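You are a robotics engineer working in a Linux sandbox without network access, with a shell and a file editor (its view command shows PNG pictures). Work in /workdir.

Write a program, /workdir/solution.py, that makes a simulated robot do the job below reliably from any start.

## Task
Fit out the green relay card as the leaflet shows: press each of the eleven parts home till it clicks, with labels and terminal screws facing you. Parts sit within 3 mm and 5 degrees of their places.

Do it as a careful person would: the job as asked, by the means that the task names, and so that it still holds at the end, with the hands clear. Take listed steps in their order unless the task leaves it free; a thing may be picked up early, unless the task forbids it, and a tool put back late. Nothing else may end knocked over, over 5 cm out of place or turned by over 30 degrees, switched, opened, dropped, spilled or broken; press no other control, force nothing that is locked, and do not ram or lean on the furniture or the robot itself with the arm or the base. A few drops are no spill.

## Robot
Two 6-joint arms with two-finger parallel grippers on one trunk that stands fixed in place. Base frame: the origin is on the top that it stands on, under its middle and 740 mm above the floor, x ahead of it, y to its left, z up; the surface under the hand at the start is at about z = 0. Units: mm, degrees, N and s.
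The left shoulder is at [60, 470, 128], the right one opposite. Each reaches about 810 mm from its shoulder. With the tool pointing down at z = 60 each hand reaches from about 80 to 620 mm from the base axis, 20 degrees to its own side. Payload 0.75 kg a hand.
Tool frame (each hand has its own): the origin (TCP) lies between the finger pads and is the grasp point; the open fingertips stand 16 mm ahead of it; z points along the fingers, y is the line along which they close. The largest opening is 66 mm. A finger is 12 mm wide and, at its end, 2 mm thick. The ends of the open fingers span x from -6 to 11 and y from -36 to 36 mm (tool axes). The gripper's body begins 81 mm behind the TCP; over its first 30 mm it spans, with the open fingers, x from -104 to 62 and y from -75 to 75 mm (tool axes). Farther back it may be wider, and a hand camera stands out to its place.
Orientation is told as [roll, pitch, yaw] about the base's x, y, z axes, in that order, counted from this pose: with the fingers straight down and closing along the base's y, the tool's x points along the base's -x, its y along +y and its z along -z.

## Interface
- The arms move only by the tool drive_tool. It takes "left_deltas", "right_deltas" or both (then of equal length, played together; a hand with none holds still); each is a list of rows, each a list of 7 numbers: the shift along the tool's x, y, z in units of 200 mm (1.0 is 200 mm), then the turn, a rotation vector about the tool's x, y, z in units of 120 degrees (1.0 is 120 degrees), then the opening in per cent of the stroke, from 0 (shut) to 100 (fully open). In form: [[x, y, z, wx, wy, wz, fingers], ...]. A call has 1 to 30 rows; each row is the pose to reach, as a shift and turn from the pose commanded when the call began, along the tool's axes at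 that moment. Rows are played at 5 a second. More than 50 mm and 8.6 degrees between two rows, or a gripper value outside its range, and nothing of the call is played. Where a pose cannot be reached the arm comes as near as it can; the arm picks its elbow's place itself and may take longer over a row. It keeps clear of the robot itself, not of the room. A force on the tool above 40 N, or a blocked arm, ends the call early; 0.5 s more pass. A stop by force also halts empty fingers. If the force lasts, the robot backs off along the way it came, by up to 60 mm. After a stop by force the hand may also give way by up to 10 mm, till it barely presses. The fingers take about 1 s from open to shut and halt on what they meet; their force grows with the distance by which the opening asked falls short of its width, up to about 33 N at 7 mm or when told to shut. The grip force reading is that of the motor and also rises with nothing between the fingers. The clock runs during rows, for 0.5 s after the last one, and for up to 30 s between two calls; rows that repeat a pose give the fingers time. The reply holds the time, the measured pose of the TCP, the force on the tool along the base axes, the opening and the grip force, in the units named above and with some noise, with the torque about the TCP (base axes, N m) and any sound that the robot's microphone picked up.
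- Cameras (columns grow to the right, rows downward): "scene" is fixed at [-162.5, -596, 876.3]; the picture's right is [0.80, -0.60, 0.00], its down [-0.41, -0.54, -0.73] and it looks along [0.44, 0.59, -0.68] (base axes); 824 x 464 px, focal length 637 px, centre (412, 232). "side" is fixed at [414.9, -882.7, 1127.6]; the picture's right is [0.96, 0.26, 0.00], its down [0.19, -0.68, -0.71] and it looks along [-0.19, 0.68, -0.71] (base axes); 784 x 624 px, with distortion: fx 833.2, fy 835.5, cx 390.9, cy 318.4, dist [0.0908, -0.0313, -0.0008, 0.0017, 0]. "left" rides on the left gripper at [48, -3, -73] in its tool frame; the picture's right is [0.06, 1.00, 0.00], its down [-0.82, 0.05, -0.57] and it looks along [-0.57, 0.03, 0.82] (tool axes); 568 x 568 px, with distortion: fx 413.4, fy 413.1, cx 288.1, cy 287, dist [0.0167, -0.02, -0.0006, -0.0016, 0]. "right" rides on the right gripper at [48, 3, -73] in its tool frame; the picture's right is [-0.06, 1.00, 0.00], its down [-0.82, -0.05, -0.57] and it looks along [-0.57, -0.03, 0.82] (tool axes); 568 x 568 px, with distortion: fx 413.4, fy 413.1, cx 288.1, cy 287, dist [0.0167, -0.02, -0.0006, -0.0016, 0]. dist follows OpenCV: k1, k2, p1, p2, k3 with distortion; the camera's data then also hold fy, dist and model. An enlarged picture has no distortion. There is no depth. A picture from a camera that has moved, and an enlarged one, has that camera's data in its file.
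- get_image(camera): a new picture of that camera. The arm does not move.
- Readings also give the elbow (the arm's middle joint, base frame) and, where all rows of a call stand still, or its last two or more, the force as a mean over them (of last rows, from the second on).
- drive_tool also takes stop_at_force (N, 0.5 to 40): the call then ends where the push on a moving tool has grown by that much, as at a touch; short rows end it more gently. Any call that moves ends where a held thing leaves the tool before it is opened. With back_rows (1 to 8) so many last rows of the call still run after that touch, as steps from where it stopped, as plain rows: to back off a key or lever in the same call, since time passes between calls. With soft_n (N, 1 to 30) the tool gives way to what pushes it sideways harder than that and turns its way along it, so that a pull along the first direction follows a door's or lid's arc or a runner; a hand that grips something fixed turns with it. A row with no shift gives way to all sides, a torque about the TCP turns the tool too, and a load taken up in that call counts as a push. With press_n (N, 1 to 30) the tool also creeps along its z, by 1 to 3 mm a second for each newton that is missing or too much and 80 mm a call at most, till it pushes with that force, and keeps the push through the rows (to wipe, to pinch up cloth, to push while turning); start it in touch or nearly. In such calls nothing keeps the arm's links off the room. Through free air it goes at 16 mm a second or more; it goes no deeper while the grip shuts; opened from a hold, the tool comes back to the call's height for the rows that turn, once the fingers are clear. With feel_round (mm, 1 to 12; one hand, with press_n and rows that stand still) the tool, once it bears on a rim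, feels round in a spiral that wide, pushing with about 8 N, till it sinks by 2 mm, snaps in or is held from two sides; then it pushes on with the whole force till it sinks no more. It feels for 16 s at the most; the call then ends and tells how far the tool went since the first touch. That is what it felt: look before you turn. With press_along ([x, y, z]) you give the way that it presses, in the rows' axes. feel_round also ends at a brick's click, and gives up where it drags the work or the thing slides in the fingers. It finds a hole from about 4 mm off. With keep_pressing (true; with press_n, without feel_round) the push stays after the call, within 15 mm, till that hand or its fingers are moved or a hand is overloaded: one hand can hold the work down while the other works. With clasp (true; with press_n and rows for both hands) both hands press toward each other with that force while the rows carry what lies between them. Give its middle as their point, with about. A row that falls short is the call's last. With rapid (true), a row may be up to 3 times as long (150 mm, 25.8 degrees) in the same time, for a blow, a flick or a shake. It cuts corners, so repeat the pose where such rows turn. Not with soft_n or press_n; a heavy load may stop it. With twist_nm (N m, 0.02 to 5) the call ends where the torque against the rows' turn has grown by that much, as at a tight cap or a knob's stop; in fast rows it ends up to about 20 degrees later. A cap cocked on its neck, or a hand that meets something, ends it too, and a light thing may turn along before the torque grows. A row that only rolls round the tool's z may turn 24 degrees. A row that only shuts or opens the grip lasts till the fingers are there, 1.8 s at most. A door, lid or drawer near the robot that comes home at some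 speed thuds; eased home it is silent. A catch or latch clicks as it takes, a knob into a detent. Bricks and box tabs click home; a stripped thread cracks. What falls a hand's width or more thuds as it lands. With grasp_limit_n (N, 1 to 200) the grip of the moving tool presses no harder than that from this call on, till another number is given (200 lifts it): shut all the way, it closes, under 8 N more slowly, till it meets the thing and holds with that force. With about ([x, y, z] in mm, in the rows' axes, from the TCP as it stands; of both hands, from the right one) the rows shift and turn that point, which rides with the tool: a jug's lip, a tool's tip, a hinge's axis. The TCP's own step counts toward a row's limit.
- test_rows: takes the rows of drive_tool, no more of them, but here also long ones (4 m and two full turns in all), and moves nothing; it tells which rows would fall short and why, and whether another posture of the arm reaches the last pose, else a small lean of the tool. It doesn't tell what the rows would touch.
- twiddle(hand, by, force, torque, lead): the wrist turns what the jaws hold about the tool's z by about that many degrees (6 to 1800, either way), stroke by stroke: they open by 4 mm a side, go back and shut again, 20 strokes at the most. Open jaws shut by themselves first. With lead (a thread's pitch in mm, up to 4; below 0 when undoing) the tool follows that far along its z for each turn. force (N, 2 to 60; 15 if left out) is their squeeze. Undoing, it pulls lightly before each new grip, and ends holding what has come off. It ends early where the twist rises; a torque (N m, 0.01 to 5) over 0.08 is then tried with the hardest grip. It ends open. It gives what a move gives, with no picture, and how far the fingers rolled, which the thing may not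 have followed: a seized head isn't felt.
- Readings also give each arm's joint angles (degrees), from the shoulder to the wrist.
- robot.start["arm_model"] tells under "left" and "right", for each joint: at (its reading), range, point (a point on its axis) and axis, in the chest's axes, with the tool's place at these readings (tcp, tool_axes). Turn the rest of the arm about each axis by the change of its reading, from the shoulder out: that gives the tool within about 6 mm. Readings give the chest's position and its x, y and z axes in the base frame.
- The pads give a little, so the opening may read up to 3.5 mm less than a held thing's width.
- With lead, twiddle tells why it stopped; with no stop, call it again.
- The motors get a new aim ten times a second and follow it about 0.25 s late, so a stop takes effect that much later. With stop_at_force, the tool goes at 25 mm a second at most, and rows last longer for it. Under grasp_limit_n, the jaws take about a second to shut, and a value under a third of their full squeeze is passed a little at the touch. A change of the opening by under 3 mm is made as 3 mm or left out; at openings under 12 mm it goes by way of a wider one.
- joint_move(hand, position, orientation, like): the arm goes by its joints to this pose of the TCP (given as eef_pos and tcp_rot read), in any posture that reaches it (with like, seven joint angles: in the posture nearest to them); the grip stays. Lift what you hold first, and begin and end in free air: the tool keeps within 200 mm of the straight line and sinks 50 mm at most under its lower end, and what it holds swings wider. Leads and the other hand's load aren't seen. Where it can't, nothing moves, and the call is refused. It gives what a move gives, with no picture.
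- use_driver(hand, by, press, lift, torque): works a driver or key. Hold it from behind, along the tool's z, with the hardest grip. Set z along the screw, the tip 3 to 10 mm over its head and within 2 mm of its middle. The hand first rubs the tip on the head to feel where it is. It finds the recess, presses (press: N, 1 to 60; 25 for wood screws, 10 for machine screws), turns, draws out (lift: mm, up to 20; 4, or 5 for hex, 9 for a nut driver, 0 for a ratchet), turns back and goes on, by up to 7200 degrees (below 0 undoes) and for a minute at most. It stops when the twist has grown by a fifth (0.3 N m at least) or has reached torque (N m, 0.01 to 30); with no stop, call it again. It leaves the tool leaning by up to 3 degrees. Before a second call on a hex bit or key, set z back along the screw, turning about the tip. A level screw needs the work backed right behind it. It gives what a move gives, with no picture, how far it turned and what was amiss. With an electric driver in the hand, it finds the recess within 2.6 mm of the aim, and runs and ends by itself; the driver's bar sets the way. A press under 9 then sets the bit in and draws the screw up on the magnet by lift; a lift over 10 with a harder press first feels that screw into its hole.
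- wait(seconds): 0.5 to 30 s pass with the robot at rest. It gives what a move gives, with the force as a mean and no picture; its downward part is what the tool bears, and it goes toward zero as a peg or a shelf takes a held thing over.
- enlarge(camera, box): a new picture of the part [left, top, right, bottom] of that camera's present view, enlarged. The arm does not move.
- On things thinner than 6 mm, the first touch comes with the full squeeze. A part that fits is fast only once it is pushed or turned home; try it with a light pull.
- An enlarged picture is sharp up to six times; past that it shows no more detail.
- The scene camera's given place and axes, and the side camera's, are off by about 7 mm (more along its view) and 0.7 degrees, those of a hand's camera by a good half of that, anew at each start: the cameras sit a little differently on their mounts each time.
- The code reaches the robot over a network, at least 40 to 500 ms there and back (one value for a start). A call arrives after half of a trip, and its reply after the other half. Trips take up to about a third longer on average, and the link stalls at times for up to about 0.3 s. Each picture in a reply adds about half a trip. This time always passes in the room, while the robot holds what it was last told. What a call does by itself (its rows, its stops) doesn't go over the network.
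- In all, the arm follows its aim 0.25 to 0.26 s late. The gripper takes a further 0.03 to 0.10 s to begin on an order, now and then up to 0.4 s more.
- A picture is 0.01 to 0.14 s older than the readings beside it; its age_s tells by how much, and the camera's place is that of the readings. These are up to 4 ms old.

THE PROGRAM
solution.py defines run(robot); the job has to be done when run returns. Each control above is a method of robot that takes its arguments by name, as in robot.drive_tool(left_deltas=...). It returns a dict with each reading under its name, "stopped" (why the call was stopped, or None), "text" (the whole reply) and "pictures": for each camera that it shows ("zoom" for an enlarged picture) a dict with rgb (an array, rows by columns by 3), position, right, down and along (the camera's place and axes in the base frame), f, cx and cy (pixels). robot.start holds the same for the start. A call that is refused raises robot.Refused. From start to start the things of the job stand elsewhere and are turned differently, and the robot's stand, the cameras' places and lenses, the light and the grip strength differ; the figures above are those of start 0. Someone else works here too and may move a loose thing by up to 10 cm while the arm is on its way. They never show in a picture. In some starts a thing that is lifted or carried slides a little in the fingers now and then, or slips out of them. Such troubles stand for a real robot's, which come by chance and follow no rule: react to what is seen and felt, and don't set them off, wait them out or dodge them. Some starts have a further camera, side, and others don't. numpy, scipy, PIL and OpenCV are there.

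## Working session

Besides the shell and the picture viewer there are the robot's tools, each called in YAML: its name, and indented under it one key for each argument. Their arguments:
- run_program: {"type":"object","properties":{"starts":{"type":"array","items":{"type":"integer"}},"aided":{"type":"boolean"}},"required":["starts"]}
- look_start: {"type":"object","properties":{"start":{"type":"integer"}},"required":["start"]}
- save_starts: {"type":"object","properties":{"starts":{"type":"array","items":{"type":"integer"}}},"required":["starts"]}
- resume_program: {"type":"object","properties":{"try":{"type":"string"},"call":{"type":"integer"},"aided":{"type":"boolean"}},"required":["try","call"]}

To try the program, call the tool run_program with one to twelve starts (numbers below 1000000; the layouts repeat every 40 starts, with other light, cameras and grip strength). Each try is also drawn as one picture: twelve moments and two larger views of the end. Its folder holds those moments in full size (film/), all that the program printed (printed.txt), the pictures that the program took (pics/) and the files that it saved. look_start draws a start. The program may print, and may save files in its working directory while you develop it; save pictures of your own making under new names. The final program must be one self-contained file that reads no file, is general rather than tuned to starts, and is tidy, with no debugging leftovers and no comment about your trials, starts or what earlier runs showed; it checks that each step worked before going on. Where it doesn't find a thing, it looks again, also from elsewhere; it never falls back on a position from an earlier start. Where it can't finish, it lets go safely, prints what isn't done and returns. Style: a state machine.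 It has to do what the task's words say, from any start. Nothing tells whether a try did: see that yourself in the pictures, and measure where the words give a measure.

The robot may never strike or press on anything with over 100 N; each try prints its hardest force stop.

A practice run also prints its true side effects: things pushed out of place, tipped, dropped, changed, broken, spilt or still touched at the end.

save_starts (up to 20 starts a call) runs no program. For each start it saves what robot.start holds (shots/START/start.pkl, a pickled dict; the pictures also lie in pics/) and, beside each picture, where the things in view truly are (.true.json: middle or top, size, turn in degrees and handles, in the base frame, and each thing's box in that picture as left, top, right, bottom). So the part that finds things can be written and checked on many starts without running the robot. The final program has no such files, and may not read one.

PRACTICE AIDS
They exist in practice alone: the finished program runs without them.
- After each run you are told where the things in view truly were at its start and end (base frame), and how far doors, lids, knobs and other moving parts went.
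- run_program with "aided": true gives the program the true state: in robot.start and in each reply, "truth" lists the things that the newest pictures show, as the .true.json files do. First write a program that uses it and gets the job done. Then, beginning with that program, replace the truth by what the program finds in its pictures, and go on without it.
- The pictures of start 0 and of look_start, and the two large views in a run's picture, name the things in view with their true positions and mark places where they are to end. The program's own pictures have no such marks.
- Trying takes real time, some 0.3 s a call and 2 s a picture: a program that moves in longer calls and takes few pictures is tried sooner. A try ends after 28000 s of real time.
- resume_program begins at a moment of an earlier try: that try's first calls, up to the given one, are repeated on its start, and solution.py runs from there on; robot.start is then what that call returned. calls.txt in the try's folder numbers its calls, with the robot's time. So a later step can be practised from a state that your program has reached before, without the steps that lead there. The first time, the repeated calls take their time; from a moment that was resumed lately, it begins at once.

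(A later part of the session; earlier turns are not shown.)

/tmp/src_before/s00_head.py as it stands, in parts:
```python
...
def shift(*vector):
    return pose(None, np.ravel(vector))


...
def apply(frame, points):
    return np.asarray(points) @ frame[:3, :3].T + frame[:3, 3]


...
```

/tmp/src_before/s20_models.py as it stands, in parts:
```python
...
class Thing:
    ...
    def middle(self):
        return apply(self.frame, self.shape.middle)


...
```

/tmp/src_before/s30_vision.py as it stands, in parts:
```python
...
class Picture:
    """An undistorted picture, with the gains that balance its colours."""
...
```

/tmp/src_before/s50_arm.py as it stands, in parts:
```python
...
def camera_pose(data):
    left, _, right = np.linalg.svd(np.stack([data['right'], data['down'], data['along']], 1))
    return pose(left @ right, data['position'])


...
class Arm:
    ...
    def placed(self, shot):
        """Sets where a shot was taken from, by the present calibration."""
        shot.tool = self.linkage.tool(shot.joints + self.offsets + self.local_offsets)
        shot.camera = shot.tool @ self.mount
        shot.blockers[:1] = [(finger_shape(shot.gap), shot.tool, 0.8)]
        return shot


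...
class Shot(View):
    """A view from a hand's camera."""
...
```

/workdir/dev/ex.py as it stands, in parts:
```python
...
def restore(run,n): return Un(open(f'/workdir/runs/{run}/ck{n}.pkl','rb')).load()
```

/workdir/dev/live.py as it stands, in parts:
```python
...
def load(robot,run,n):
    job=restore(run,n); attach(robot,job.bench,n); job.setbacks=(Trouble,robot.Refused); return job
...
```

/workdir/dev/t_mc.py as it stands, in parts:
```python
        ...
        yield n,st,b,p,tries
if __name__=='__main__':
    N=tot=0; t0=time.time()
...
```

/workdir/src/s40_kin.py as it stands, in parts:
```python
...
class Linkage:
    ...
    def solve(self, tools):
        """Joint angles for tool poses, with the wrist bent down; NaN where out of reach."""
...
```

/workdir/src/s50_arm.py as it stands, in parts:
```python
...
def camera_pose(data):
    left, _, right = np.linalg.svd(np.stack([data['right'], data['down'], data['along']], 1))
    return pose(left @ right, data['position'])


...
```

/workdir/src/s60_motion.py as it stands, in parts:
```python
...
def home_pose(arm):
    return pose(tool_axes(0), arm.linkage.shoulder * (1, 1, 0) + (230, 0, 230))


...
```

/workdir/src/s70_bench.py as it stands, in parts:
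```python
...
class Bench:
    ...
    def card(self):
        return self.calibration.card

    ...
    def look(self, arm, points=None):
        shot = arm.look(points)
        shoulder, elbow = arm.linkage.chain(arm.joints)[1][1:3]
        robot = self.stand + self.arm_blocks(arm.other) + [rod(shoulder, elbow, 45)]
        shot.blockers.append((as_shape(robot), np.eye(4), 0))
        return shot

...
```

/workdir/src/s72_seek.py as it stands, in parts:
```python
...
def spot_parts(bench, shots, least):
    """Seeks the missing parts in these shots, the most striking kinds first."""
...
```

```bash
cd /workdir; ls runs/044_start412 runs/044_start412/film; ls runs/044_start412/pics | wc -l; cat runs/044_start412/printed.txt; cat dev/last.py; ls runs/045_start412; sed -n 1,60p runs/045_start412/log.txt | cut -c1-200
```

```text
runs/044_start412:
calls.txt
film
film.png
pics
printed.txt
solution.py

runs/044_start412/film:
00_0s.png
01_47s.png
02_160s.png
03_262s.png
04_564s.png
05_935s.png
06_1317s.png
07_1638s.png
08_2285s.png
09_2865s.png
10_3772s.png
11_4029s.png
494
red fuse: it is not where it was thought to be
red fuse: it is nowhere to be seen
relay: it is nowhere to be seen
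relay: it is nowhere to be seen
relay: it is nowhere to be seen
relay: it is nowhere to be seen
relay: it is nowhere to be seen
relay: it is nowhere to be seen
relay: it is nowhere to be seen
relay: it is nowhere to be seen
relay: it is nowhere to be seen
relay: it is nowhere to be seen
relay: it is not where it was thought to be
All eleven parts are home.
import sys,glob,cv2,numpy as np
# last.py RUN_START:f-1,f-2,z-1,z-5  (film frames / zoom pictures from the end)
rows=[]
for a in sys.argv[1:]:
    run,sel=a.split(':'); d='/workdir/runs/'+run.replace('_','_start')
    F=sorted(glob.glob(d+'/film/*.png')); Z=sorted(glob.glob(d+'/pics/*_zoom.png'),key=lambda f:int(f.split('/')[-1].split('_')[0])); row=[]
    for s in sel.split(','):
        f=(F if s[0]=='f' else Z)[int(s[1:])]; im=cv2.imread(f); im=cv2.resize(im,(im.shape[1]*330//im.shape[0],330),interpolation=cv2.INTER_AREA)
        cv2.putText(im,run[4:]+' '+f.split('/')[-1][:-4],(4,14),0,.5,(0,255,255),1); row.append(im)
    rows.append(np.hstack(row))
w=max(r.shape[1] for r in rows)
cv2.imwrite('/workdir/v/a.png',np.vstack([np.pad(r,((0,0),(0,w-r.shape[1]),(0,0))) for r in rows]))
calls.txt
ck0.pkl
ck101.pkl
ck105.pkl
ck115.pkl
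ck124.pkl
ck128.pkl
ck138.pkl
ck141.pkl
ck147.pkl
ck151.pkl
ck154.pkl
ck156.pkl
ck160.pkl
ck171.pkl
ck179.pkl
ck183.pkl
ck193.pkl
ck195.pkl
ck202.pkl
ck208.pkl
ck211.pkl
ck213.pkl
ck227.pkl
ck237.pkl
ck239.pkl
ck244.pkl
ck246.pkl
ck249.pkl
ck251.pkl
ck255.pkl
ck74.pkl
ck78.pkl
ck87.pkl
ck90.pkl
ck95.pkl
ck96.pkl
ck99.pkl
film
film.png
log.txt
looks.txt
pics
plays.txt
printed.txt
solution.py
x001_inspect.jpg
x002_pregrasp.jpg
x003_held.jpg
x004_seat.jpg
x005_inspect.jpg
x006_pregrasp.jpg
x007_held.jpg
x008_inspect.jpg
x009_pregrasp.jpg
x010_held.jpg
x011_seat.jpg
x012_inspect.jpg
x013_pregrasp.jpg
x014_held.jpg
x015_inspect.jpg
x016_pregrasp.jpg
x017_held.jpg
x018_seat.jpg
x019_inspect.jpg
x020_inspect.jpg
x021_inspect.jpg
x022_pregrasp.jpg
x023_held.jpg
x024_seat.jpg
x025_inspect.jpg
   0 #0 == SURVEY None
 119 #74 leaflet 0.70 [500.0 -508.0 0.0 | 0.0 0.0 1.0]
 119 #74 leaflet 0.69 [444.0 208.0 0.0 | 0.0 0.0 4.0]
 126 #74 spotted processor module 0.71 [365.3 512.5 0.5 | -0.8 0.3 67.1]
 129 #74 spotted timer module 0.72 [354.0 285.6 -0.1 | -0.0 -0.5 129.4]
 144 #74 spotted relay 0.66 [280.3 277.2 -0.2 | 0.0 -0.0 -123.2]
 144 #74 spotted relay 0.66 [165.8 193.7 0.5 | -0.6 0.1 -154.7]
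 144 #74 spotted relay 0.60 [118.8 316.9 -0.4 | 0.6 -0.2 -31.3]
 148 #74 spotted green terminal block 0.73 [194.9 -72.7 7.1 | 88.6 14.7 15.3]
 150 #74 spotted orange terminal block 0.77 [155.0 -53.4 0.2 | -0.9 0.7 -97.8]
 152 #74 spotted red fuse 0.81 [169.1 44.5 2.0 | 8.5 90.7 -9.0]
 153 #74 spotted beige fuse 0.87 [373.9 -31.5 2.9 | -103.0 38.2 104.4]
 155 #74 spotted grey terminal block 0.87 [106.7 -58.2 -1.3 | -0.2 0.1 67.8]
 158 #74 spotted fuse cover 0.71 [123.7 74.3 0.5 | 0.8 2.2 -61.7]
 158 #74 == CHOOSE None
 158 #74 == SEARCH processor module
 158 #74 == INSPECT processor module
 179 #78 register q=0.00 support=0.00 tool=[0.0 -0.0 -0.0 | -0.0 0.0 0.0]
 181 #78 inspect processor module [0.80 0.57 0.54 0.50] [365.8 513.8 -1.1 | -0.1 -0.1 67.1] moved=[2.1 0.01]
 181 #78    snap 1 inspect 0.80
 181 #78 == PICK processor module
 181 #78 move left 0.47 True [-10.0 -3.5 33.3 | 127.3 127.3 0.0] 38.00 [301.5 66.0 16.0 | -0.0 0.0 -89.8]
 188 #82 pregrasp 0.84 [-0.7 -0.8 -0.8 | 0.2 -0.0 0.1]
 188 #82    snap 2 pregrasp 0.84
 189 #84    line up [-0.18 0.30 -0.11] force=[0.30 0.30 1.10]
 190 #85 down [-0.81 0.45 -0.13] further=0 force=[0.40 1.10 1.00]
 191 #86 shut 22.90 33.40 [-0.16 0.45 1.07] width=24.00
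 192 #87 lifted 22.90 33.10
 192 #87 == CARRY processor module
 201 #90 == ENTER processor module
 204 #92 register q=0.82 support=554.16 tool=[-0.1 -0.1 0.3 | 0.0 -0.1 0.0]
 204 #92    ways 4 first=0.84
 204 #92 in hand 0.84 slip=[-0.6 0.0 -1.1 | 0.0 -0.1 -0.0] gap=22.90
 204 #92    snap 3 held 0.84
 206 #93    line up [-0.33 0.10 -0.04] force=[-0.20 -0.70 1.10]
 207 #94 enter [0.4 -0.2 5.5 | 0.1 -0.1 -0.2] force=[1.60 -1.00 0.00]
 210 #95 rocked [0.5 -0.5 1.0 | -0.1 -0.0 -0.1] force=[1.00 -2.1 6.8] gap=22.90
 210 #95 == PRESS processor module
 212 #96   SOUND heard: snap
 212 #96    press 14.00 [-0.38 -0.12 -1.49] force=[-0.40 0.00 20.7] gap=22.90 stopped=None
 212 #96 pressed True [0.1 -0.3 -0.5 | 0.1 -0.0 -0.0]
 212 #96 == RELEASE processor module
 215 #99 == VERIFY processor module
 217 #101 register q=0.81 support=618.41 tool=[0.0 0.1 -0.4 | 0.1 0.0 0.0]
 217 #101 seat 0.85 [0.0 -0.1 -0.2 | 0.1 -0.1 -0.2]
 217 #101    snap 4 seat 0.85
 217 #101 == CHOOSE processor module
 217 #101 == SEARCH red fuse
 217 #101 == INSPECT red fuse
 220 #105 register q=0.94 support=220.16 tool=[-0.2 0.1 -0.3 | 0.0 -0.1 0.0]
 221 #105 inspect red fuse [0.86 0.59 0.52 0.43] [168.5 44.8 1.2 | 8.3 90.0 -8.7] moved=[0.95 0.01]
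 221 #105    snap 5 inspect 0.86
 221 #105 == PICK red fuse
 223 #105 move left 3.91 False [-16.5 0.0 15.3 | 0.0 90.0 0.0] 32.60 [91.0 160.9 1.8 | 122.3 4.6 -127.8]
 231 #110 pregrasp 0.82 [1.1 -0.1 -1.1 | 0.0 0.2 -0.2]
 231 #110    snap 6 pregrasp 0.82
 232 #112    line up [-0.84 -0.75 -0.15] force=[-0.10 -0.90 0.50]
 232 #113 down [-0.59 -0.54 0.03] further=0 force=[0.20 -0.60 0.50]
 233 #114 shut 17.80 32.20 [-0.70 -0.29 1.15] width=18.60
 234 #115 lifted 17.80 32.50
```

```bash
cd /workdir; cat src/s20_models.py | sed -n 1,203p
```

```text
from s10_shape import *


# ---------------------------------------------------------------- the card and its parts

ONTO_FRONT = turn(EX * np.pi / 2)
BOARD_TOP = 16.0
SOCKETS_X = (-87, -29, 29, 87)
PITCH = 5.08
HEADERS = {'orange': (-85, 3), 'green': (-20, 4), 'grey': (65, 6)}


def card_shape():
    top = BOARD_TOP
    solids = [box(0, 0, 240, 170, 14.4, top, 'board'), box(0, 0, 250, 180, 0, 14.4, 'frame', 2.3),
              box(-62, -3, 46, 26, top, 28, 'black', bevels=(0, 1.4)),
              box(55, -13.5, 44, 10.1, top, 24.05, 'white'), box(55, 7.5, 30, 10.1, top, 24.05, 'white'),
              box(-5, -14.5, 22, 6.8, top, 18.7, 'black', 0.3)]
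    lines = []
    for side in (-1, 1):
        solids += [box(136 * side, 0, 22, 24, 0, 4, 'frame', 1.0),
                   box(137 * side, 0, 9, 9, 4, 7, 'frame', drawn=False)]
    for x in SOCKETS_X:
        solids.append(box(x, 55, 40.05, 32.05, 18.5, 26.05, 'socket'))
        lines += loop(rectangle(x, 54.95, 44.4, 36.45, top + 0.08), 0.7)
    for colour, (x, poles) in HEADERS.items():
        solids += [box(x, -61.5, 5 * poles + 5, 13.05, top, 27.05, colour),
                   box(x, -56.15, 5 * poles + 5, 2.35, 27.05, 33, colour)]
    solids += [box(9 * i - 29.1, -37.45, 1.55, 3.2, top, 16.9, 'beige') for i in range(14)]
    solids += [cylinder(x, y, 4.1, top, 25, 'blue') for x, y in ((-12, 12), (2, 12))]
    return Shape(solids, lines)


def plug_base():
    """The black base and the pins that the relays and the timer share."""
    return [box(0, 0, 36, 28, 5.9, 11.7, 'black', 0.6)] + [
        box(x, y, 2, 2, 0, 5.9, 'beige', drawn=False) for x in (-12.5, -5.5, 1.5, 13) for y in (-9, 9)]


def relay_shape():
    top, foot = rectangle(0, 0, 34.75, 26.75, 41.7), rectangle(0, 0, 34.75, 26.75, 11.7)
    return Shape(plug_base() + [
        box(0, 0, 35.5, 27.5, 11.7, 41.9, 'glass', drawn=False),
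        patch(rectangle(-4, 0, 24.15, 20.2, 0), 42, 'white'),
        patch(rectangle(-11, -5.3, 5.25, 4, 0), 42.03, 'black'),
        patch(rectangle(-7.05, 4.45, 1.9, 9.3, 0), 42.03, 'black'),
        patch(rectangle(0, 8.4, 33.3, 5.2, 0), 14.05, 'white').moved(ONTO_FRONT),
        box(0, 0, 32, 24, 36, 37, 'inner', drawn=False), cylinder(12.6, 7, 2.1, 40, 41.45, 'lamp'),
        cylinder(7.05, 0, 7.7, 16.45, 31, 'copper'), box(7, 0, 17, 17, 31, 32.5, 'grey', drawn=False),
        box(7, 0, 17, 17, 11.7, 16.45, 'grey', drawn=False),
    ], loop(top, 0.9) + [(a, b, 0.9) for a, b in zip(top, foot)])


def timer_shape():
    return Shape(plug_base() + [
        box(0, 0, 35.5, 27.45, 11.7, 46, 'yellow', 1.2), cylinder(6, 0, 10.1, 46, 46.05, 'white', 24),
        cylinder(6, 0, 6.55, 46, 47.4, 'black', 16),
        cylinder(-12.05, 6, 1.65, 46, 46.85, 'lamp'), cylinder(-12.05, -6, 1.65, 46, 46.85, 'red')])


def processor_shape():
    return Shape([
        box(0, 0, 52, 32, 8, 9.6, 'blue'), box(-10, 0, 24, 24, 9.6, 12.5, 'steel'),
        box(10, 0, 7.9, 7.9, 9.6, 10.5, 'black'), box(22.25, 0, 7.5, 8.75, 9.6, 12.8, 'steel', 0.8),
        box(0, -10.5, 38, 4, 0, 8, 'black', drawn=False), box(0, 10.5, 24, 4, 0, 8, 'black', drawn=False),
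    ] + [box(-10, 3.79 * k, 24, 1.4, 12.5, 22, 'steel') for k in range(-3, 4)])


def terminal_shape(colour):
    poles = HEADERS[colour][1]
    places = PITCH * (np.arange(poles) - (poles - 1) / 2)
    return Shape([box(0, 0, PITCH * poles, 15, 8.1, 24.15, colour, 0.4),
                  box(0, 4, PITCH * poles, 7, 0, 8.1, colour, bevels=(0.8, 0))]
                 + [patch(rectangle(x, 1.25, 3.3, 5.5, 0), 24.15, 'black') for x in places]
                 + [cylinder(x, 17.3, 1.95, 7.5, 7.55, 'steel').moved(ONTO_FRONT) for x in places])


def fuse_shape(colour):
    blade = [(-2.75, 6.7), (-2.75, 1.05), (-1.7, 0), (1.7, 0), (2.75, 1.05), (2.75, 6.7)]
    return Shape([box(0, 0, 4.25, 18.45, 6.7, 17.6, colour, 0.4), box(0, 0, 5.2, 19, 17.6, 19.3, colour, 0.4)]
                 + [Solid([[(x, y + middle, z) for y, z in blade] for x in (-0.4, 0.4)], 'steel')
                    for middle in (-4.7, 4.7)])


def cover_shape():
    top, foot = rectangle(0, 0, 52.5, 32.3, 30.7), rectangle(0, 0, 52.5, 32.3, 0.5)
    return Shape([box(0, 0, 53.1, 32.9, 0, 31, 'glass', drawn=False)],
                 loop(top, 0.9) + loop(foot, 0.9) + [(a, b, 0.9) for a, b in zip(top, foot)])


CARD = card_shape()
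HOLDER = Shape([box(0, 0, 48, 200, 0, 13, 'black')])
TRAY = Shape([box(0, 0, 104, 84, 0, 2.5, 'red', drawn=False)] + [box(x, 0, 3, 90, 1, 30, 'red') for x in (-53.5, 53.5)]
             + [box(0, y, 110, 3, 1, 30, 'red') for y in (-43.5, 43.5)])
LEAFLET_SLOPE = turn(-EY * 60 * DEG)
LEAFLET = Shape([box(153, 0, 306, 430, -70, 0, 'white')])
WALL = Shape([box(100, 0, 200, 2000, 0, 1500, 'white')])


@dataclass(eq=False)
class Thing:
    shape: Shape
    frame: np.ndarray

    @property
    def middle(self):
        return apply(self.frame, self.shape.middle)


@dataclass(eq=False)
class Hold:
    """Two opposite faces of a box on a part, by which the fingers may take it."""
    axis: int
    middle: np.ndarray
    half: np.ndarray
    cost: float

    @property
    def width(self):
        return 2 * self.half[self.axis]


def holds(x, y, width, depth, low, high, /, **costs):
    return [Hold('xyz'.index(axis), np.array([x, y, (low + high) / 2]), np.array([width, depth, high - low]) / 2, cost)
            for axis, cost in costs.items()]


@dataclass(eq=False)
class Kind:
    """A kind of part and how it sits on the card."""
    name: str
    shape: Shape
    colour: str        # the colour by which it stands out, if any
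    seats: list        # where its origin lies when it is home
    travel: float      # how far it goes from meeting its socket till it is home
    force: float       # about how hard it has to be pressed
    crown: tuple       # the point of its top that lies over its pins
    holds: list
    keyed: bool = True
    lead: tuple = (0, 0, 0)   # how far beside its socket it comes down, to keep off a wall
    stage: tuple = (0, 0, 0)  # how far beside its socket it shows well in the fingers
    mouth: float = 3.0        # how far it has sunk once it is surely in
    covers: tuple = ()        # the kinds that it shuts in

    def __post_init__(self):
        self.hull = ConvexHull(self.shape.corners)
        self.twins = [np.eye(4)] if self.keyed else [np.eye(4), turn(EZ * np.pi)]

    def rests(self):
        """The directions, in its own frame, that may point down when it lies on something level."""
        normals, heights = self.hull.equations[:, :3], -(self.hull.equations @ np.r_[self.shape.middle, 1])
        feet = self.shape.middle + normals * heights[:, None]
        steady = (feet @ normals.T + self.hull.equations[:, 3]).max(1) < 0.15
        steady &= self.shape.opaque.any() | (normals[:, 2] < 0.9)
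        rests = [-EZ]
        for normal in normals[steady][np.argsort(heights[steady])]:
            if all(normal @ twin[:3, :3] @ rest < np.cos(14 * DEG) for rest in rests for twin in self.twins):
                rests.append(normal)
        return rests

    def gap(self, first, second):
        """Distance and angle between two of its poses."""
        middle = shift(self.shape.middle)
        return min((apart(first @ twin @ middle, second @ middle) for twin in self.twins), key=lambda pair: pair[1])


def fuse_kind(colour, x):
    return Kind(colour + ' fuse', fuse_shape(colour), colour, [(x, -3, 21.3)], 6.7, 8, (0, 0, 19.3),
                holds(0, 0, 4.6, 18.6, 6.7, 17, x=0.8, y=0) + holds(0, 0, 4.6, 14, 0, 19.3, z=3),
                keyed=False, stage=(0, -26, 0), mouth=0.3)


def terminal_kind(colour):
    x, poles = HEADERS[colour]
    return Kind(colour + ' terminal block', terminal_shape(colour), None if colour == 'grey' else colour,
                [(x, -65.5, 18.7)], 8.3, 18, (0, 4, 24.1),
                holds(0, 0, PITCH * poles, 15, 8.35, 24.1, x=0, y=0.2) + holds(0, 4, PITCH * poles, 7, 0, 24.1, z=1),
                lead=(0, -2.5, 0))


KINDS = [  # in the leaflet's order
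    Kind('processor module', processor_shape(), 'blue', [(55, -3, 16)], 8, 18, (-2, 0, 22),
         holds(-10, 0, 24, 24.1, 9.6, 22, x=0.3, y=0) + holds(0, 0, 52, 32, 2, 16, y=3)),
    fuse_kind('red', -75),
    fuse_kind('beige', -49),
    Kind('fuse cover', cover_shape(), None, [(-62, -3, 16)], 12, 14, (0, 0, 31),
         holds(0, 0, 53.1, 33, 5, 31, x=1, y=0), keyed=False, mouth=5, covers=('red fuse', 'beige fuse')),
    Kind('relay', relay_shape(), None, [(SOCKETS_X[k], 55, 20) for k in (0, 1, 3)], 6, 24, (0, 0, 42),
         holds(0, 0, 35.5, 27.5, 12, 42, x=0.2, y=0)),
    Kind('timer module', timer_shape(), 'yellow', [(SOCKETS_X[2], 55, 20)], 6, 24, (-7, 0, 46),
         holds(0, 0, 35.5, 27.5, 12, 46, x=0.2, y=0)),
    terminal_kind('grey'),
    terminal_kind('green'),
    terminal_kind('orange'),
]


@dataclass(eq=False)
class Part(Thing):
    """One of the eleven.  Its frame is None while it is not known where it is."""
    kind: Kind = None
    seat: tuple = None
    home: bool = False
```

View /workdir/runs/044_start412/film.png

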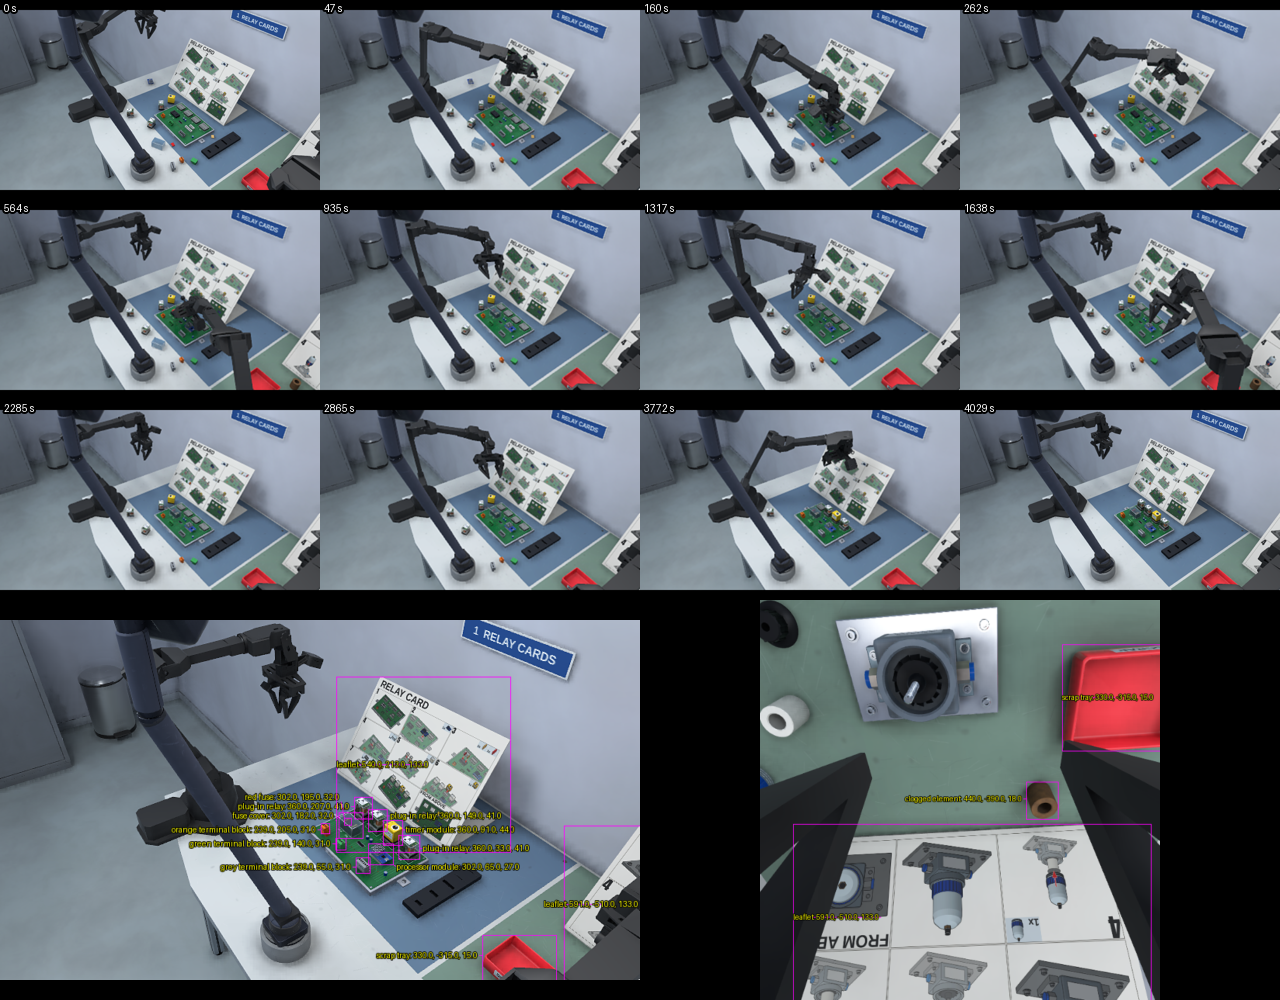

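```bash
cd /workdir; grep -c . runs/044_start412/calls.txt; grep -n enlarge runs/044_start412/calls.txt | awk 'NR%20==1' | cut -c1-120; cat src/s30_vision.py
```

```text
1220
6:6 7.3 s enlarge
92:92 152.9 s enlarge
197:197 353.9 s enlarge
310:310 561.2 s enlarge
420:420 913.3 s enlarge
508:508 1339.5 s enlarge
598:598 1763.8 s enlarge
688:688 2174.8 s enlarge
778:778 2623.8 s enlarge
866:866 3009.6 s enlarge
964:964 3435.1 s enlarge
1102:1102 3653.2 s enlarge
1200:1200 3999.6 s enlarge
from s10_shape import *


# ---------------------------------------------------------------- pictures and edge fitting

DARK_FLOOR = 14.0
LOG_PALETTE = np.log(np.array(list(PALETTE.values()) + [(90, 90, 90)], np.float32) + DARK_FLOOR)
BRIGHTNESS = LOG_PALETTE.mean(1)
HUE = LOG_PALETTE - BRIGHTNESS[:, None]


def likeness(pixels, colour, light=1.0):
    """How well log-colour pixels (0 to 1) suit a palette colour on a face lit that well."""
    bright = pixels.mean(-1)
    hue, wanted = pixels - bright[..., None], HUE[colour]
    depth = dot(wanted, wanted)
    share = np.clip(dot(hue, wanted) / (depth + 1e-6), 0.5, 1.4)
    miss = dot(hue, hue) - 2 * share * dot(hue, wanted) + share ** 2 * depth
    excess = bright - BRIGHTNESS[colour]
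    black = colour == COLOUR['black']
    lowest = np.where(black, -9, -1.25 + 0.6 * np.clip(light, 0, 1))
    beyond = np.maximum(np.maximum(excess - 0.45, lowest - excess), 0)
    spread = 0.075 + 0.1 * black + 0.12 * np.sqrt(depth) + 0.2 * np.maximum(4.1 - bright, 0)
    return np.exp(-miss / (2 * spread ** 2) - (beyond / 0.25) ** 2 / 2)


class Picture:
    """An undistorted picture, with the gains that balance its colours."""

    def __init__(self, data, balance=(1, 1, 1)):
        self.f, self.centre = data['f'], np.array([data['cx'], data['cy']]) - 0.5
        rgb = data['rgb']
        if 'dist' in data:
            lens = np.array([[self.f, 0, self.centre[0]], [0, data['fy'], self.centre[1]], [0, 0, 1]])
            square = lens.copy()
            square[1, 1] = self.f
            maps = cv2.initUndistortRectifyMap(lens, np.array(data['dist']), None, square, rgb.shape[1::-1], cv2.CV_32F)
            rgb = cv2.remap(rgb, *maps, cv2.INTER_CUBIC, borderMode=cv2.BORDER_REPLICATE)
        self.rgb, self.size = rgb, np.array(rgb.shape[1::-1])
        self.balance = balance

    @lru_cache(maxsize=16)
    def blurred(self, level, balance):
        return cv2.GaussianBlur(self.rgb * np.float32(balance), (0, 0), 0.3 + 0.4 * 2 ** (level / 2))

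    def pixels(self, points):
        return self.centre + self.f * points[..., :2] / np.maximum(points[..., 2:], 1e-3)

    def holds(self, points, margin=4):
        at = self.pixels(points)
        return ((at > margin) & (at < self.size - 1 - margin)).all(-1)

    def sample(self, at, step):
        """The colours at these pixels, smoothed for samples that lie step pixels apart."""
        smooth = self.blurred(max(0, round(2 * np.log2(step))), tuple(self.balance))
        flat = at.reshape(-1, at.shape[-2], 2).astype(np.float32)
        values = cv2.remap(smooth, flat, None, cv2.INTER_LINEAR, borderMode=cv2.BORDER_REPLICATE)
        return values.reshape(*at.shape[:-1], 3)


@dataclass
class View:
    """Pictures from one camera pose, with the things (shape, pose, margin) that hide others."""
    camera: np.ndarray
    pictures: list
    blockers: list = field(default_factory=list)

    def unhidden(self, points):
        """Which base-frame points have no blocker in front of them."""
        free = np.ones(len(points), bool)
        for shape, frame, margin in self.blockers:
            back = inv(frame)
            eye = apply(back, self.camera[:3, 3])
            sight = apply(back, points) - eye
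            free &= shape.cast(eye, unit(sight), margin, False)[0] > norm(sight)
        return free

    def outline(self, shape, frame, spacing):
        outline = shape.outline(apply(inv(frame), self.camera[:3, 3]), frame[2, :3], spacing)
        seen = apply(inv(self.camera) @ frame, outline.points)
        outline = outline.only(np.any([picture.holds(seen) for picture in self.pictures], 0))
        return outline.only(self.unhidden(apply(frame, outline.points)))

    def colours(self, points, step=2):
        """The log colours in which base-frame points show, and which of them do show."""
        picture, seen = self.pictures[0], apply(inv(self.camera), points)
        shown = picture.holds(seen)
        shown[shown] = self.unhidden(points[shown])
        return np.log(picture.sample(picture.pixels(seen), step) + DARK_FLOOR), shown

    def colour_match(self, shape, frame, colour=None):
        """How well (0 to 1) a shape has the colours that the picture shows, with none of colour left over."""
        eye = apply(inv(frame), self.camera[:3, 3])
        across = np.linalg.svd([shape.middle - eye])[2][1:]
        steps = np.linspace(-1.2, 1.2, 36) * shape.radius
        grid = shape.middle + np.stack(np.meshgrid(steps, steps), -1).reshape(-1, 2) @ across
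        rays = unit(grid - eye)
        distance, hit, normal = shape.cast(eye, rays)
        grid[hit >= 0] = eye + rays[hit >= 0] * distance[hit >= 0, None]
        pixels, shown = self.colours(apply(frame, grid), 1)
        inside = shown & (hit >= 0)
        suits = likeness(pixels, shape.colours[hit], normal @ frame[2, :3] / 2)
        left_over = 0
        if colour:
            beside = cv2.dilate((hit >= 0).reshape(36, 36).astype(np.uint8), np.ones((3, 3))).ravel() == 0
            left_over = (likeness(pixels, COLOUR[colour], 0.3)[beside] > 0.7).sum()
        return suits @ inside / (inside.sum() + min(left_over, inside.sum()) + 1)


def edge_scores(profiles, outline, half_widths):
    """For colour profiles across edge points: the edge strength and its merit at each step."""
    logs = np.log(profiles + DARK_FLOOR)
    change = (profiles[:, 3:-1] - profiles[:, 1:-3]) / (0.5 * (profiles[:, 4:] + profiles[:, :-4]) + DARK_FLOOR)
    strength, lighter = np.sqrt(dot(change, change) / 3), change.mean(-1)
    sharpness = norm(profiles[:, 3:-1] - profiles[:, 1:-3])
    inside, outside = outline.inside[:, None], outline.outside[:, None]
    glossy = (COLOUR['board'], COLOUR['steel'], UNKNOWN)
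    suits_in = likeness(logs[:, :-4], inside, outline.light_inside[:, None])
    suits_in = np.where(np.isin(inside, glossy), 0.5 + 0.5 * suits_in, suits_in)
    darker = np.clip((logs[:, 4:] - logs[:, :-4]).max(-1) / 0.6, 0, 0.9)
    suits_in = np.maximum(suits_in, darker * (inside == COLOUR['black']) * ~np.isin(outside, glossy))
    suits_out = np.where(np.isin(outside, glossy),
                         1 - 0.5 * likeness(logs[:, 4:], inside, 0.0),
                         likeness(logs[:, 4:], outside, outline.light_outside[:, None]))
    merit = strength / (strength + 0.08) * (0.1 + 0.9 * suits_in) * (0.2 + 0.8 * suits_out)
    shade = np.where(outline.inside == outline.outside, outline.light_outside - outline.light_inside, 0)
    shade = shade + 2.0 * (outline.inside == COLOUR['black']) - 2.0 * (outline.outside == COLOUR['black'])
    merit *= np.where(lighter * np.where(np.abs(shade) > 0.6, shade, 0)[:, None] < 0, 0.4, 1)

    lines = np.flatnonzero(outline.width > 0)
    if len(lines):
        steps = np.arange(strength.shape[1], dtype=np.float32)
        rows = np.repeat(np.arange(len(lines), dtype=np.float32)[:, None], len(steps), 1)
        half = np.maximum(half_widths[lines, None], 1.1).astype(np.float32)
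        slope = np.dstack([lighter[lines], (profiles[lines, 3:-1] - profiles[lines, 1:-3]).mean(-1)]).astype(np.float32)
        rise = np.maximum(cv2.remap(slope, steps - half, rows, cv2.INTER_LINEAR), 0)
        fall = np.maximum(-cv2.remap(slope, steps + half, rows, cv2.INTER_LINEAR), 0)
        sharpness[lines] = (np.sqrt(rise[..., 1]) + np.sqrt(fall[..., 1])) ** 2
        flanks = rise[..., 0] / (rise[..., 0] + 0.06) + fall[..., 0] / (fall[..., 0] + 0.06)
        merit[lines] = 0.55 * flanks * (0.5 + 0.5 * likeness(logs[lines, 2:-2], COLOUR['white'], 0.0))
    return sharpness, merit


def find_edges(view, frame, outline, reach):
    """Seeks each edge point within reach mm.

    Gives the planes (normals, through the camera) that the edges were seen in, their merit
    and how many mm one search step was.
    """
    to_camera = inv(view.camera) @ frame
    points = apply(to_camera, outline.points)
    planes, merits, grains = np.zeros_like(points), np.zeros(len(points)), np.ones(len(points))
    left = np.ones(len(points), bool)
    for picture in sorted(view.pictures, key=lambda p: -p.f):
        chosen = np.flatnonzero(left & picture.holds(points))
        if not len(chosen):
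            continue
        left[chosen] = False
        part, seen = outline.only(chosen), points[chosen]
        at, scale = picture.pixels(seen), picture.f / seen[:, 2]
        along = unit(picture.pixels(seen + 0.1 * part.along @ to_camera[:3, :3].T) - at)
        across = along[:, ::-1] * (1, -1)
        across *= np.sign(dot(across, picture.pixels(seen + 0.1 * part.outward @ to_camera[:3, :3].T) - at))[:, None]
        span = reach * np.median(scale)
        step = max(1.0, span / 9)
        half_widths = part.width * scale / step / 2
        count = int(max(2.0, span / step) + half_widths.max()) + 2
        offsets = np.arange(-count - 2, count + 3) * step
        grid = (at[:, None, None] + (np.array([-1.5, 0, 1.5]) * step)[:, None, None] * along[:, None, None]
                + offsets[:, None] * across[:, None, None])
        sharpness, merit = edge_scores(picture.sample(grid, step).mean(1), part, half_widths)
        peaks = (sharpness[:, 1:-1] >= sharpness[:, :-2]) & (sharpness[:, 1:-1] > sharpness[:, 2:])
        nearness = np.exp(-0.5 * (offsets[3:-3] / max(span, 2.0)) ** 2)
        best, rows = (merit[:, 1:-1] * peaks * nearness).argmax(1) + 1, np.arange(len(chosen))
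        before, top, after = (sharpness[rows, best + k] for k in (-1, 0, 1))
        fine = np.clip(0.5 * (after - before) / np.maximum(2 * top - before - after, 1e-6), -0.5, 0.5)
        found = at + (offsets[best + 2] + fine * step)[:, None] * across
        planes[chosen] = unit(np.c_[across, -dot(across, found - picture.centre) / picture.f])
        merits[chosen], grains[chosen] = merit[rows, best] * peaks[rows, best - 1], step / scale
    return planes @ view.camera[:3, :3].T, merits, grains


@dataclass
class Fit:
    """A shape's pose as found in a view."""
    frame: np.ndarray
    quality: float = 0.0
    support: float = 0.0
    information: np.ndarray = None


def belief(shifts, turns, axes=None):
    """The weight matrix for a pose that is known within these spreads along these axes."""
    axes = np.kron(np.eye(2), np.eye(3) if axes is None else axes)
    return axes @ np.diag(np.r_[np.broadcast_to(shifts, 3), np.broadcast_to(turns, 3)] ** -2.0) @ axes.T


def fit_shape(views, shape, frame, reaches, spacing, prior, expected=None):
    """Moves a shape's pose till its edges lie on those of the pictures."""
    expected = frame if expected is None else expected
    result = Fit(frame, information=prior)
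    for reach in reaches:
        found = []
        for view in views:
            outline = view.outline(shape, frame, max(spacing, 0.7 * reach))
            planes, merits, grains = find_edges(view, frame, outline, reach)
            found.append((outline.points, planes, planes @ view.camera[:3, 3], merits, grains, outline.crease))
        points, planes, levels, merits, grains, crease = (np.concatenate(column) for column in zip(*found))
        if len(points) < 8:
            return Fit(frame, information=prior)
        noise = np.hypot(0.6 * grains, 0.08) * np.where(crease, 2, 1)
        trust = np.clip((merits - 0.08) / 0.4, 0, 1) ** 2 / noise ** 2 * min(1, max(spacing, 0.7 * reach) / 6)
        for shrink in (1.0, 0.7, 0.5, 0.35, 0.35):
            arms = points @ frame[:3, :3].T
            errors = dot(planes, arms + frame[:3, 3]) - levels
            weights = trust / (1 + (errors / np.maximum(shrink * reach, 0.7 * grains)) ** 2) ** 2
            slopes = np.c_[planes, np.cross(arms, planes)]
            information = (slopes.T * weights) @ slopes + prior
            pull = slopes.T @ (weights * errors) + prior @ difference(frame, expected)
            frame = nudge(frame, -np.linalg.solve(information, pull))
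        errors = dot(planes, apply(frame, points)) - levels
        agree = np.clip(merits / 0.45, 0, 1) * np.exp(-0.5 * (errors / np.hypot(0.6 * grains, 0.25)) ** 2)
        worth = np.where(crease, 0.4, 1)
        result = Fit(frame, agree @ worth / worth.sum(), agree @ worth * max(spacing, 0.7 * reach), information)
    return result


class Window:
    """A part of a picture at a given grain (mm a pixel), for sliding outlines over it."""

    DIRECTIONS = 16

    def __init__(self, view, picture, middle, half, grain):
        self.grain = grain
        sight = middle - view.camera[:3, 3]
        ahead = unit(sight)
        right = unit(np.cross(view.camera[:3, 1], ahead))
        self.camera = pose(np.c_[right, np.cross(ahead, right), ahead], view.camera[:3, 3])
        self.f, self.half = norm(sight) / grain, int(half / grain)
        steps = np.arange(-self.half, self.half + 1)
        points = self.rays(np.stack(np.meshgrid(steps, steps), -1) + self.half) * norm(sight) + self.camera[:3, 3]
        seen = apply(inv(view.camera), points)
        self.rgb = picture.sample(picture.pixels(seen), max(1.0, picture.f / self.f))
        self.logs = np.log(self.rgb + DARK_FLOOR)
        coarse = points[::4, ::4]
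        free = view.unhidden(coarse.reshape(-1, 3)).reshape(coarse.shape[:2])
        self.valid = picture.holds(seen, 1) & free.repeat(4, 0).repeat(4, 1)[:len(steps), :len(steps)]
        self._maps = {}

    def rays(self, pixels):
        """Base-frame directions through these pixels."""
        flat = (pixels - self.half) / self.f
        return unit(np.concatenate([flat, np.ones_like(flat[..., :1])], -1)) @ self.camera[:3, :3].T

    def pixels(self, points):
        seen = apply(inv(self.camera), points)
        return self.half + self.f * seen[..., :2] / seen[..., 2:]

    def map(self, colour, direction):
        """How well each pixel suits a colour (direction -1), its edge, or a bright line (colour -1)."""
        if (colour, direction) not in self._maps:
            if direction < 0:
                values, unseen = likeness(self.logs, colour, 0.3), 0.3
            else:
                values, unseen = self.edge_map(colour, direction), 0.15
            self._maps[colour, direction] = np.where(self.valid, values, unseen).astype(np.float32)
        return self._maps[colour, direction]

    def edge_map(self, colour, direction):
        angle = direction * 2 * np.pi / self.DIRECTIONS
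        outward = np.array([np.cos(angle), np.sin(angle)])

        def beside(image, offset):
            return cv2.warpAffine(image, np.c_[np.eye(2), -offset], image.shape[1::-1], borderMode=cv2.BORDER_REPLICATE)

        key = 'slope', direction % (self.DIRECTIONS // 2)
        if key not in self._maps:
            across, along = (norm(beside(self.logs, way) - beside(self.logs, -way))
                             for way in (outward, outward[::-1] * (1, -1)))
            self._maps[key] = np.maximum(across - 1.2 * along, 0) / (across + 0.14)
        if colour < 0:
            bright = self.logs.mean(-1)
            ridge = np.maximum(bright - np.maximum(beside(bright, 1.7 * outward), beside(bright, -1.7 * outward)), 0)
            values = np.maximum(ridge / (ridge + 0.04), 0.6 * self._maps[key])
        else:
            suits = self.map(colour, -1)
            if colour == COLOUR['black']:
                strongest = self.logs.max(-1)
                darker = cv2.dilate(strongest, np.ones((5, 5))) - strongest
                suits = np.maximum(0.7 * suits, np.clip(darker / 0.5, 0, 0.9))
            values = (self._maps[key] * (0.15 + 0.85 * beside(suits, -1.5 * outward))
                      * (1 - 0.4 * beside(suits, 1.5 * outward)))
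        return cv2.GaussianBlur(cv2.dilate(values, np.ones((3, 3))), (0, 0), 0.7)

    def surface(self, shape, frame):
        """A grid of pixels over the shape, and the colour that each should show."""
        at = self.pixels(apply(frame, shape.corners))
        axes = np.linspace(at.min(0), at.max(0), 13)[1:-1]
        grid = np.stack(np.meshgrid(*axes.T), -1).reshape(-1, 2)
        hit = shape.cast(apply(inv(frame), self.camera[:3, 3]), self.rays(grid) @ frame[:3, :3])[1]
        return grid[hit >= 0], shape.colours[hit[hit >= 0]]

    def slide(self, pixels, colours, directions, weights, span):
        """The weighted mean of the maps under these pixels, for every shift up to span."""
        size = 2 * span + 1
        corners = np.clip(np.round(pixels).astype(int) - span, 0, 2 * self.half + 1 - size)
        total = np.zeros((size, size), np.float32)
        for (u, v), colour, direction, weight in zip(corners.tolist(), colours.tolist(), directions.tolist(),
                                                     weights.tolist()):
            cv2.scaleAdd(self.map(colour, direction)[v:v + size, u:u + size], weight, total, total)
        return total / max(weights.sum(), 1)

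    def scores(self, shape, frame, radius):
        """How well the shape suits the picture at every shift up to radius mm."""
        span = int(radius / self.grain)
        outline = shape.outline(apply(inv(frame), self.camera[:3, 3]), frame[2, :3], 3 * self.grain)
        at = self.pixels(apply(frame, outline.points))
        outward = unit(self.pixels(apply(frame, outline.points + 0.1 * outline.outward)) - at)
        directions = np.round(np.arctan2(outward[:, 1], outward[:, 0]) / (2 * np.pi) * self.DIRECTIONS).astype(int)
        edges = self.slide(at, np.where(outline.width > 0, -1, outline.inside), directions % self.DIRECTIONS,
                           np.where(outline.crease, 0.4, 1.0), span)
        grid, colours = self.surface(shape, frame)
        if not len(grid):
            return edges
        return 0.7 * edges + 0.3 * self.slide(grid, colours, np.full(len(grid), -1), np.ones(len(grid)), span)

    def match(self, shape, frame, radius):
        """The best score within radius mm, and the pose, shifted level, that has it."""
        scores = self.scores(shape, frame, radius)
        _, best, _, place = cv2.minMaxLoc(scores)
        return best, self.shifted(shape, frame, np.array(place) - len(scores) // 2)

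    def shifted(self, shape, frame, offset):
        middle, eye = apply(frame, shape.middle), self.camera[:3, 3]
        ray = self.rays(self.pixels(middle) + offset)
        return shift(eye + ray * (middle[2] - eye[2]) / ray[2] - middle) @ frame
```

```bash
cd /workdir/dev; cat > t_412.py <<'E'
from live import *
d='/workdir/runs/044_start412'
job=restore('045_start412',249); b=job.bench
calls=[int(l.split()[0]) for l in open(d+'/calls.txt') if 'enlarge' in l]
times={int(l.split()[0]):float(l.split()[1]) for l in open(d+'/calls.txt')}
files=dict(zip(calls,sorted(glob.glob(d+'/pics/*_zoom.png'),key=lambda f:int(f.split('/')[-1].split('_')[0]))))
def shot(c):
    f=files[c]; data=json.load(open(f.replace('.png','.json'))); data['rgb']=cv2.imread(f)[:,:,::-1].copy()
    a=min(b.arms,key=lambda a:abs(a.lens.f/a.lens.size[0]-data['f']/data['rgb'].shape[0])) if abs(b.left.lens.f-b.right.lens.f)>.01 else None
    return data,a
print(len(calls),len(files))
for c in calls:
    if 360<c<520:
        data,a=shot(c); print(c,times[c],np.round(data['position']),round(data['f'],1),a and a.side, {k:v for k,v in data.items() if k not in('rgb','position','right','down','along','f','cx','cy')})
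print([(p.kind.name,p.home,p.frame is not None and p.middle.round()) for p in b.parts])
E
python t_412.py
```

```text
243 243
362 650.5 [296. 227. 157.] 513.7 None {'age_s': 0.05}
366 655.7 [360. 181. 313.] 411.4 None {'age_s': 0.051}
372 702.3 [358. 361. 313.] 411.4 None {'age_s': 0.027}
376 723.4 [203. 273. 290.] 411.4 None {'age_s': 0.052}
380 742.7 [449. 271. 313.] 411.4 None {'age_s': 0.034}
384 755.5 [356. 423. 290.] 411.4 None {'age_s': 0.03}
388 768.8 [175. 207. 291.] 411.4 None {'age_s': 0.034}
392 790.0 [421. 182. 290.] 411.4 None {'age_s': 0.029}
398 803.1 [ 272. -179.  322.] 411.4 None {'age_s': 0.041}
402 817.1 [183. -88. 322.] 411.4 None {'age_s': 0.054}
406 838.6 [ 451. -186.  323.] 411.4 None {'age_s': 0.026}
410 857.9 [  90. -269.  321.] 411.4 None {'age_s': 0.041}
414 873.1 [ 459. -180.  299.] 411.4 None {'age_s': 0.035}
420 913.3 [270. 204. 293.] 411.4 None {'age_s': 0.028}
424 937.3 [354. 262. 291.] 411.4 None {'age_s': 0.041}
430 972.5 [358. 361. 312.] 411.4 None {'age_s': 0.05}
434 987.9 [204. 274. 291.] 411.4 None {'age_s': 0.044}
438 1007.0 [450. 272. 313.] 411.4 None {'age_s': 0.035}
442 1019.2 [357. 423. 290.] 411.4 None {'age_s': 0.049}
446 1033.6 [175. 208. 291.] 411.4 None {'age_s': 0.042}
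450 1055.3 [422. 181. 290.] 411.4 None {'age_s': 0.051}
456 1070.3 [ 271. -178.  322.] 411.4 None {'age_s': 0.036}
460 1086.8 [182. -88. 322.] 411.4 None {'age_s': 0.034}
464 1109.5 [ 452. -185.  321.] 411.4 None {'age_s': 0.05}
468 1132.5 [  90. -268.  321.] 411.4 None {'age_s': 0.036}
472 1148.4 [ 460. -180.  299.] 411.4 None {'age_s': 0.053}
478 1188.5 [270. 204. 292.] 411.4 None {'age_s': 0.039}
482 1209.7 [354. 262. 292.] 411.4 None {'age_s': 0.024}
488 1252.8 [358. 361. 312.] 411.4 None {'age_s': 0.029}
492 1274.8 [204. 273. 291.] 411.4 None {'age_s': 0.045}
496 1292.6 [450. 272. 313.] 411.4 None {'age_s': 0.026}
500 1305.0 [356. 423. 290.] 411.4 None {'age_s': 0.049}
504 1318.7 [175. 208. 290.] 411.4 None {'age_s': 0.049}
508 1339.5 [422. 182. 290.] 411.4 None {'age_s': 0.035}
514 1353.2 [ 272. -179.  321.] 411.4 None {'age_s': 0.053}
518 1370.0 [182. -88. 323.] 411.4 None {'age_s': 0.05}
[('processor module', True, array([301.,  66.,  27.])), ('red fuse', True, array([301., 196.,  31.])), ('beige fuse', True, array([301., 170.,  31.])), ('fuse cover', False, array([301., 183.,  32.])), ('relay', False, array([119., 317.,  21.])), ('relay', False, array([166., 194.,  22.])), ('relay', False, array([280., 277.,  21.])), ('timer module', False, array([354., 285.,  24.])), ('grey terminal block', False, array([107., -58.,  11.])), ('green terminal block', False, array([199., -84.,   7.])), ('orange terminal block', False, array([155., -54.,  13.]))]
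```

```bash
cd /workdir/dev; cat > t_412.py <<'E'
from live import *
d='/workdir/runs/044_start412'
job=restore('045_start412',249); b=job.bench
calls=[int(l.split()[0]) for l in open(d+'/calls.txt') if 'enlarge' in l]
files=dict(zip(calls,sorted(glob.glob(d+'/pics/*_zoom.png'),key=lambda f:int(f.split('/')[-1].split('_')[0]))))
def shot(c):
    f=files[c]; data=json.load(open(f.replace('.png','.json'))); data['rgb']=cv2.imread(f)[:,:,::-1].copy()
    a=b.left if data['position'][1]>0 else b.right
    a.local_offsets=np.zeros(6); a.read_joints=a.linkage.solve(camera_pose(data)@inv(a.told_mount))
    a.other.read_joints=a.other.linkage.solve(home_pose(a.other))
    a.look=lambda *x: a.placed(Shot(None,[Picture(data,a.balance)],arm=a,joints=a.read_joints,gap=66))
    s=b.look(a); del a.look; return s
if __name__=='__main__':
    shots=[shot(c) for c in calls if 418<c<474]
    ims=[cv2.resize(s.pictures[0].rgb[:,:,::-1],(420,420),interpolation=cv2.INTER_AREA) for s in shots[:8]]
    cv2.imwrite('/workdir/v/a.png',np.vstack([np.hstack(ims[:4]),np.hstack(ims[4:])]))
    c=b.parts[3]; c.home=True; c.frame=b.card@shift(c.seat)
    for p in b.parts:
        if not p.home: p.frame=None
    import s72_seek
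    old=s72_seek.candidates
    def cand(l,t,kind,w,p):
        r=old(l,t,kind,w,p); print(kind.name,[(round(float(x),2),apply(f,kind.shape.middle).round().tolist()) for x,f in r[:8]]); return r
    s72_seek.candidates=cand
    spot_parts(b,shots,.42)
E
python t_412.py; tail -8 log.txt
```

```text
timer module [(0.84, [354.0, 286.0, 23.0])]
relay [(0.68, [281.0, 277.0, 21.0]), (0.6, [121.0, 173.0, 21.0]), (0.36, [373.0, 20.0, 30.0]), (0.35, [387.0, 228.0, 20.0]), (0.35, [445.0, -90.0, 29.0]), (0.3, [126.0, 321.0, 14.0]), (0.3, [157.0, -58.0, 18.0]), (0.26, [445.0, -391.0, 14.0])]
green terminal block [(0.74, [199.0, -84.0, 7.0])]
orange terminal block [(0.77, [155.0, -53.0, 12.0])]
grey terminal block [(0.73, [107.0, -59.0, 13.0]), (0.49, [138.0, 306.0, 15.0])]
   3 #0 spotted timer module 0.84 [353.9 285.7 -0.2 | 0.0 -0.3 129.5]
  25 #0 spotted relay 0.68 [280.8 277.6 -0.3 | 0.8 0.1 -123.1]
  25 #0 spotted relay 0.60 [121.0 172.3 0.3 | -0.3 -1.1 -153.6]
  27 #0 spotted green terminal block 0.74 [195.0 -72.7 6.8 | 87.9 14.8 14.9]
  28 #0 spotted orange terminal block 0.77 [155.5 -53.6 -0.4 | 0.0 -0.5 -97.5]
  31 #0 spotted grey terminal block 0.73 [107.7 -59.9 0.9 | -2.9 0.3 68.1]
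```

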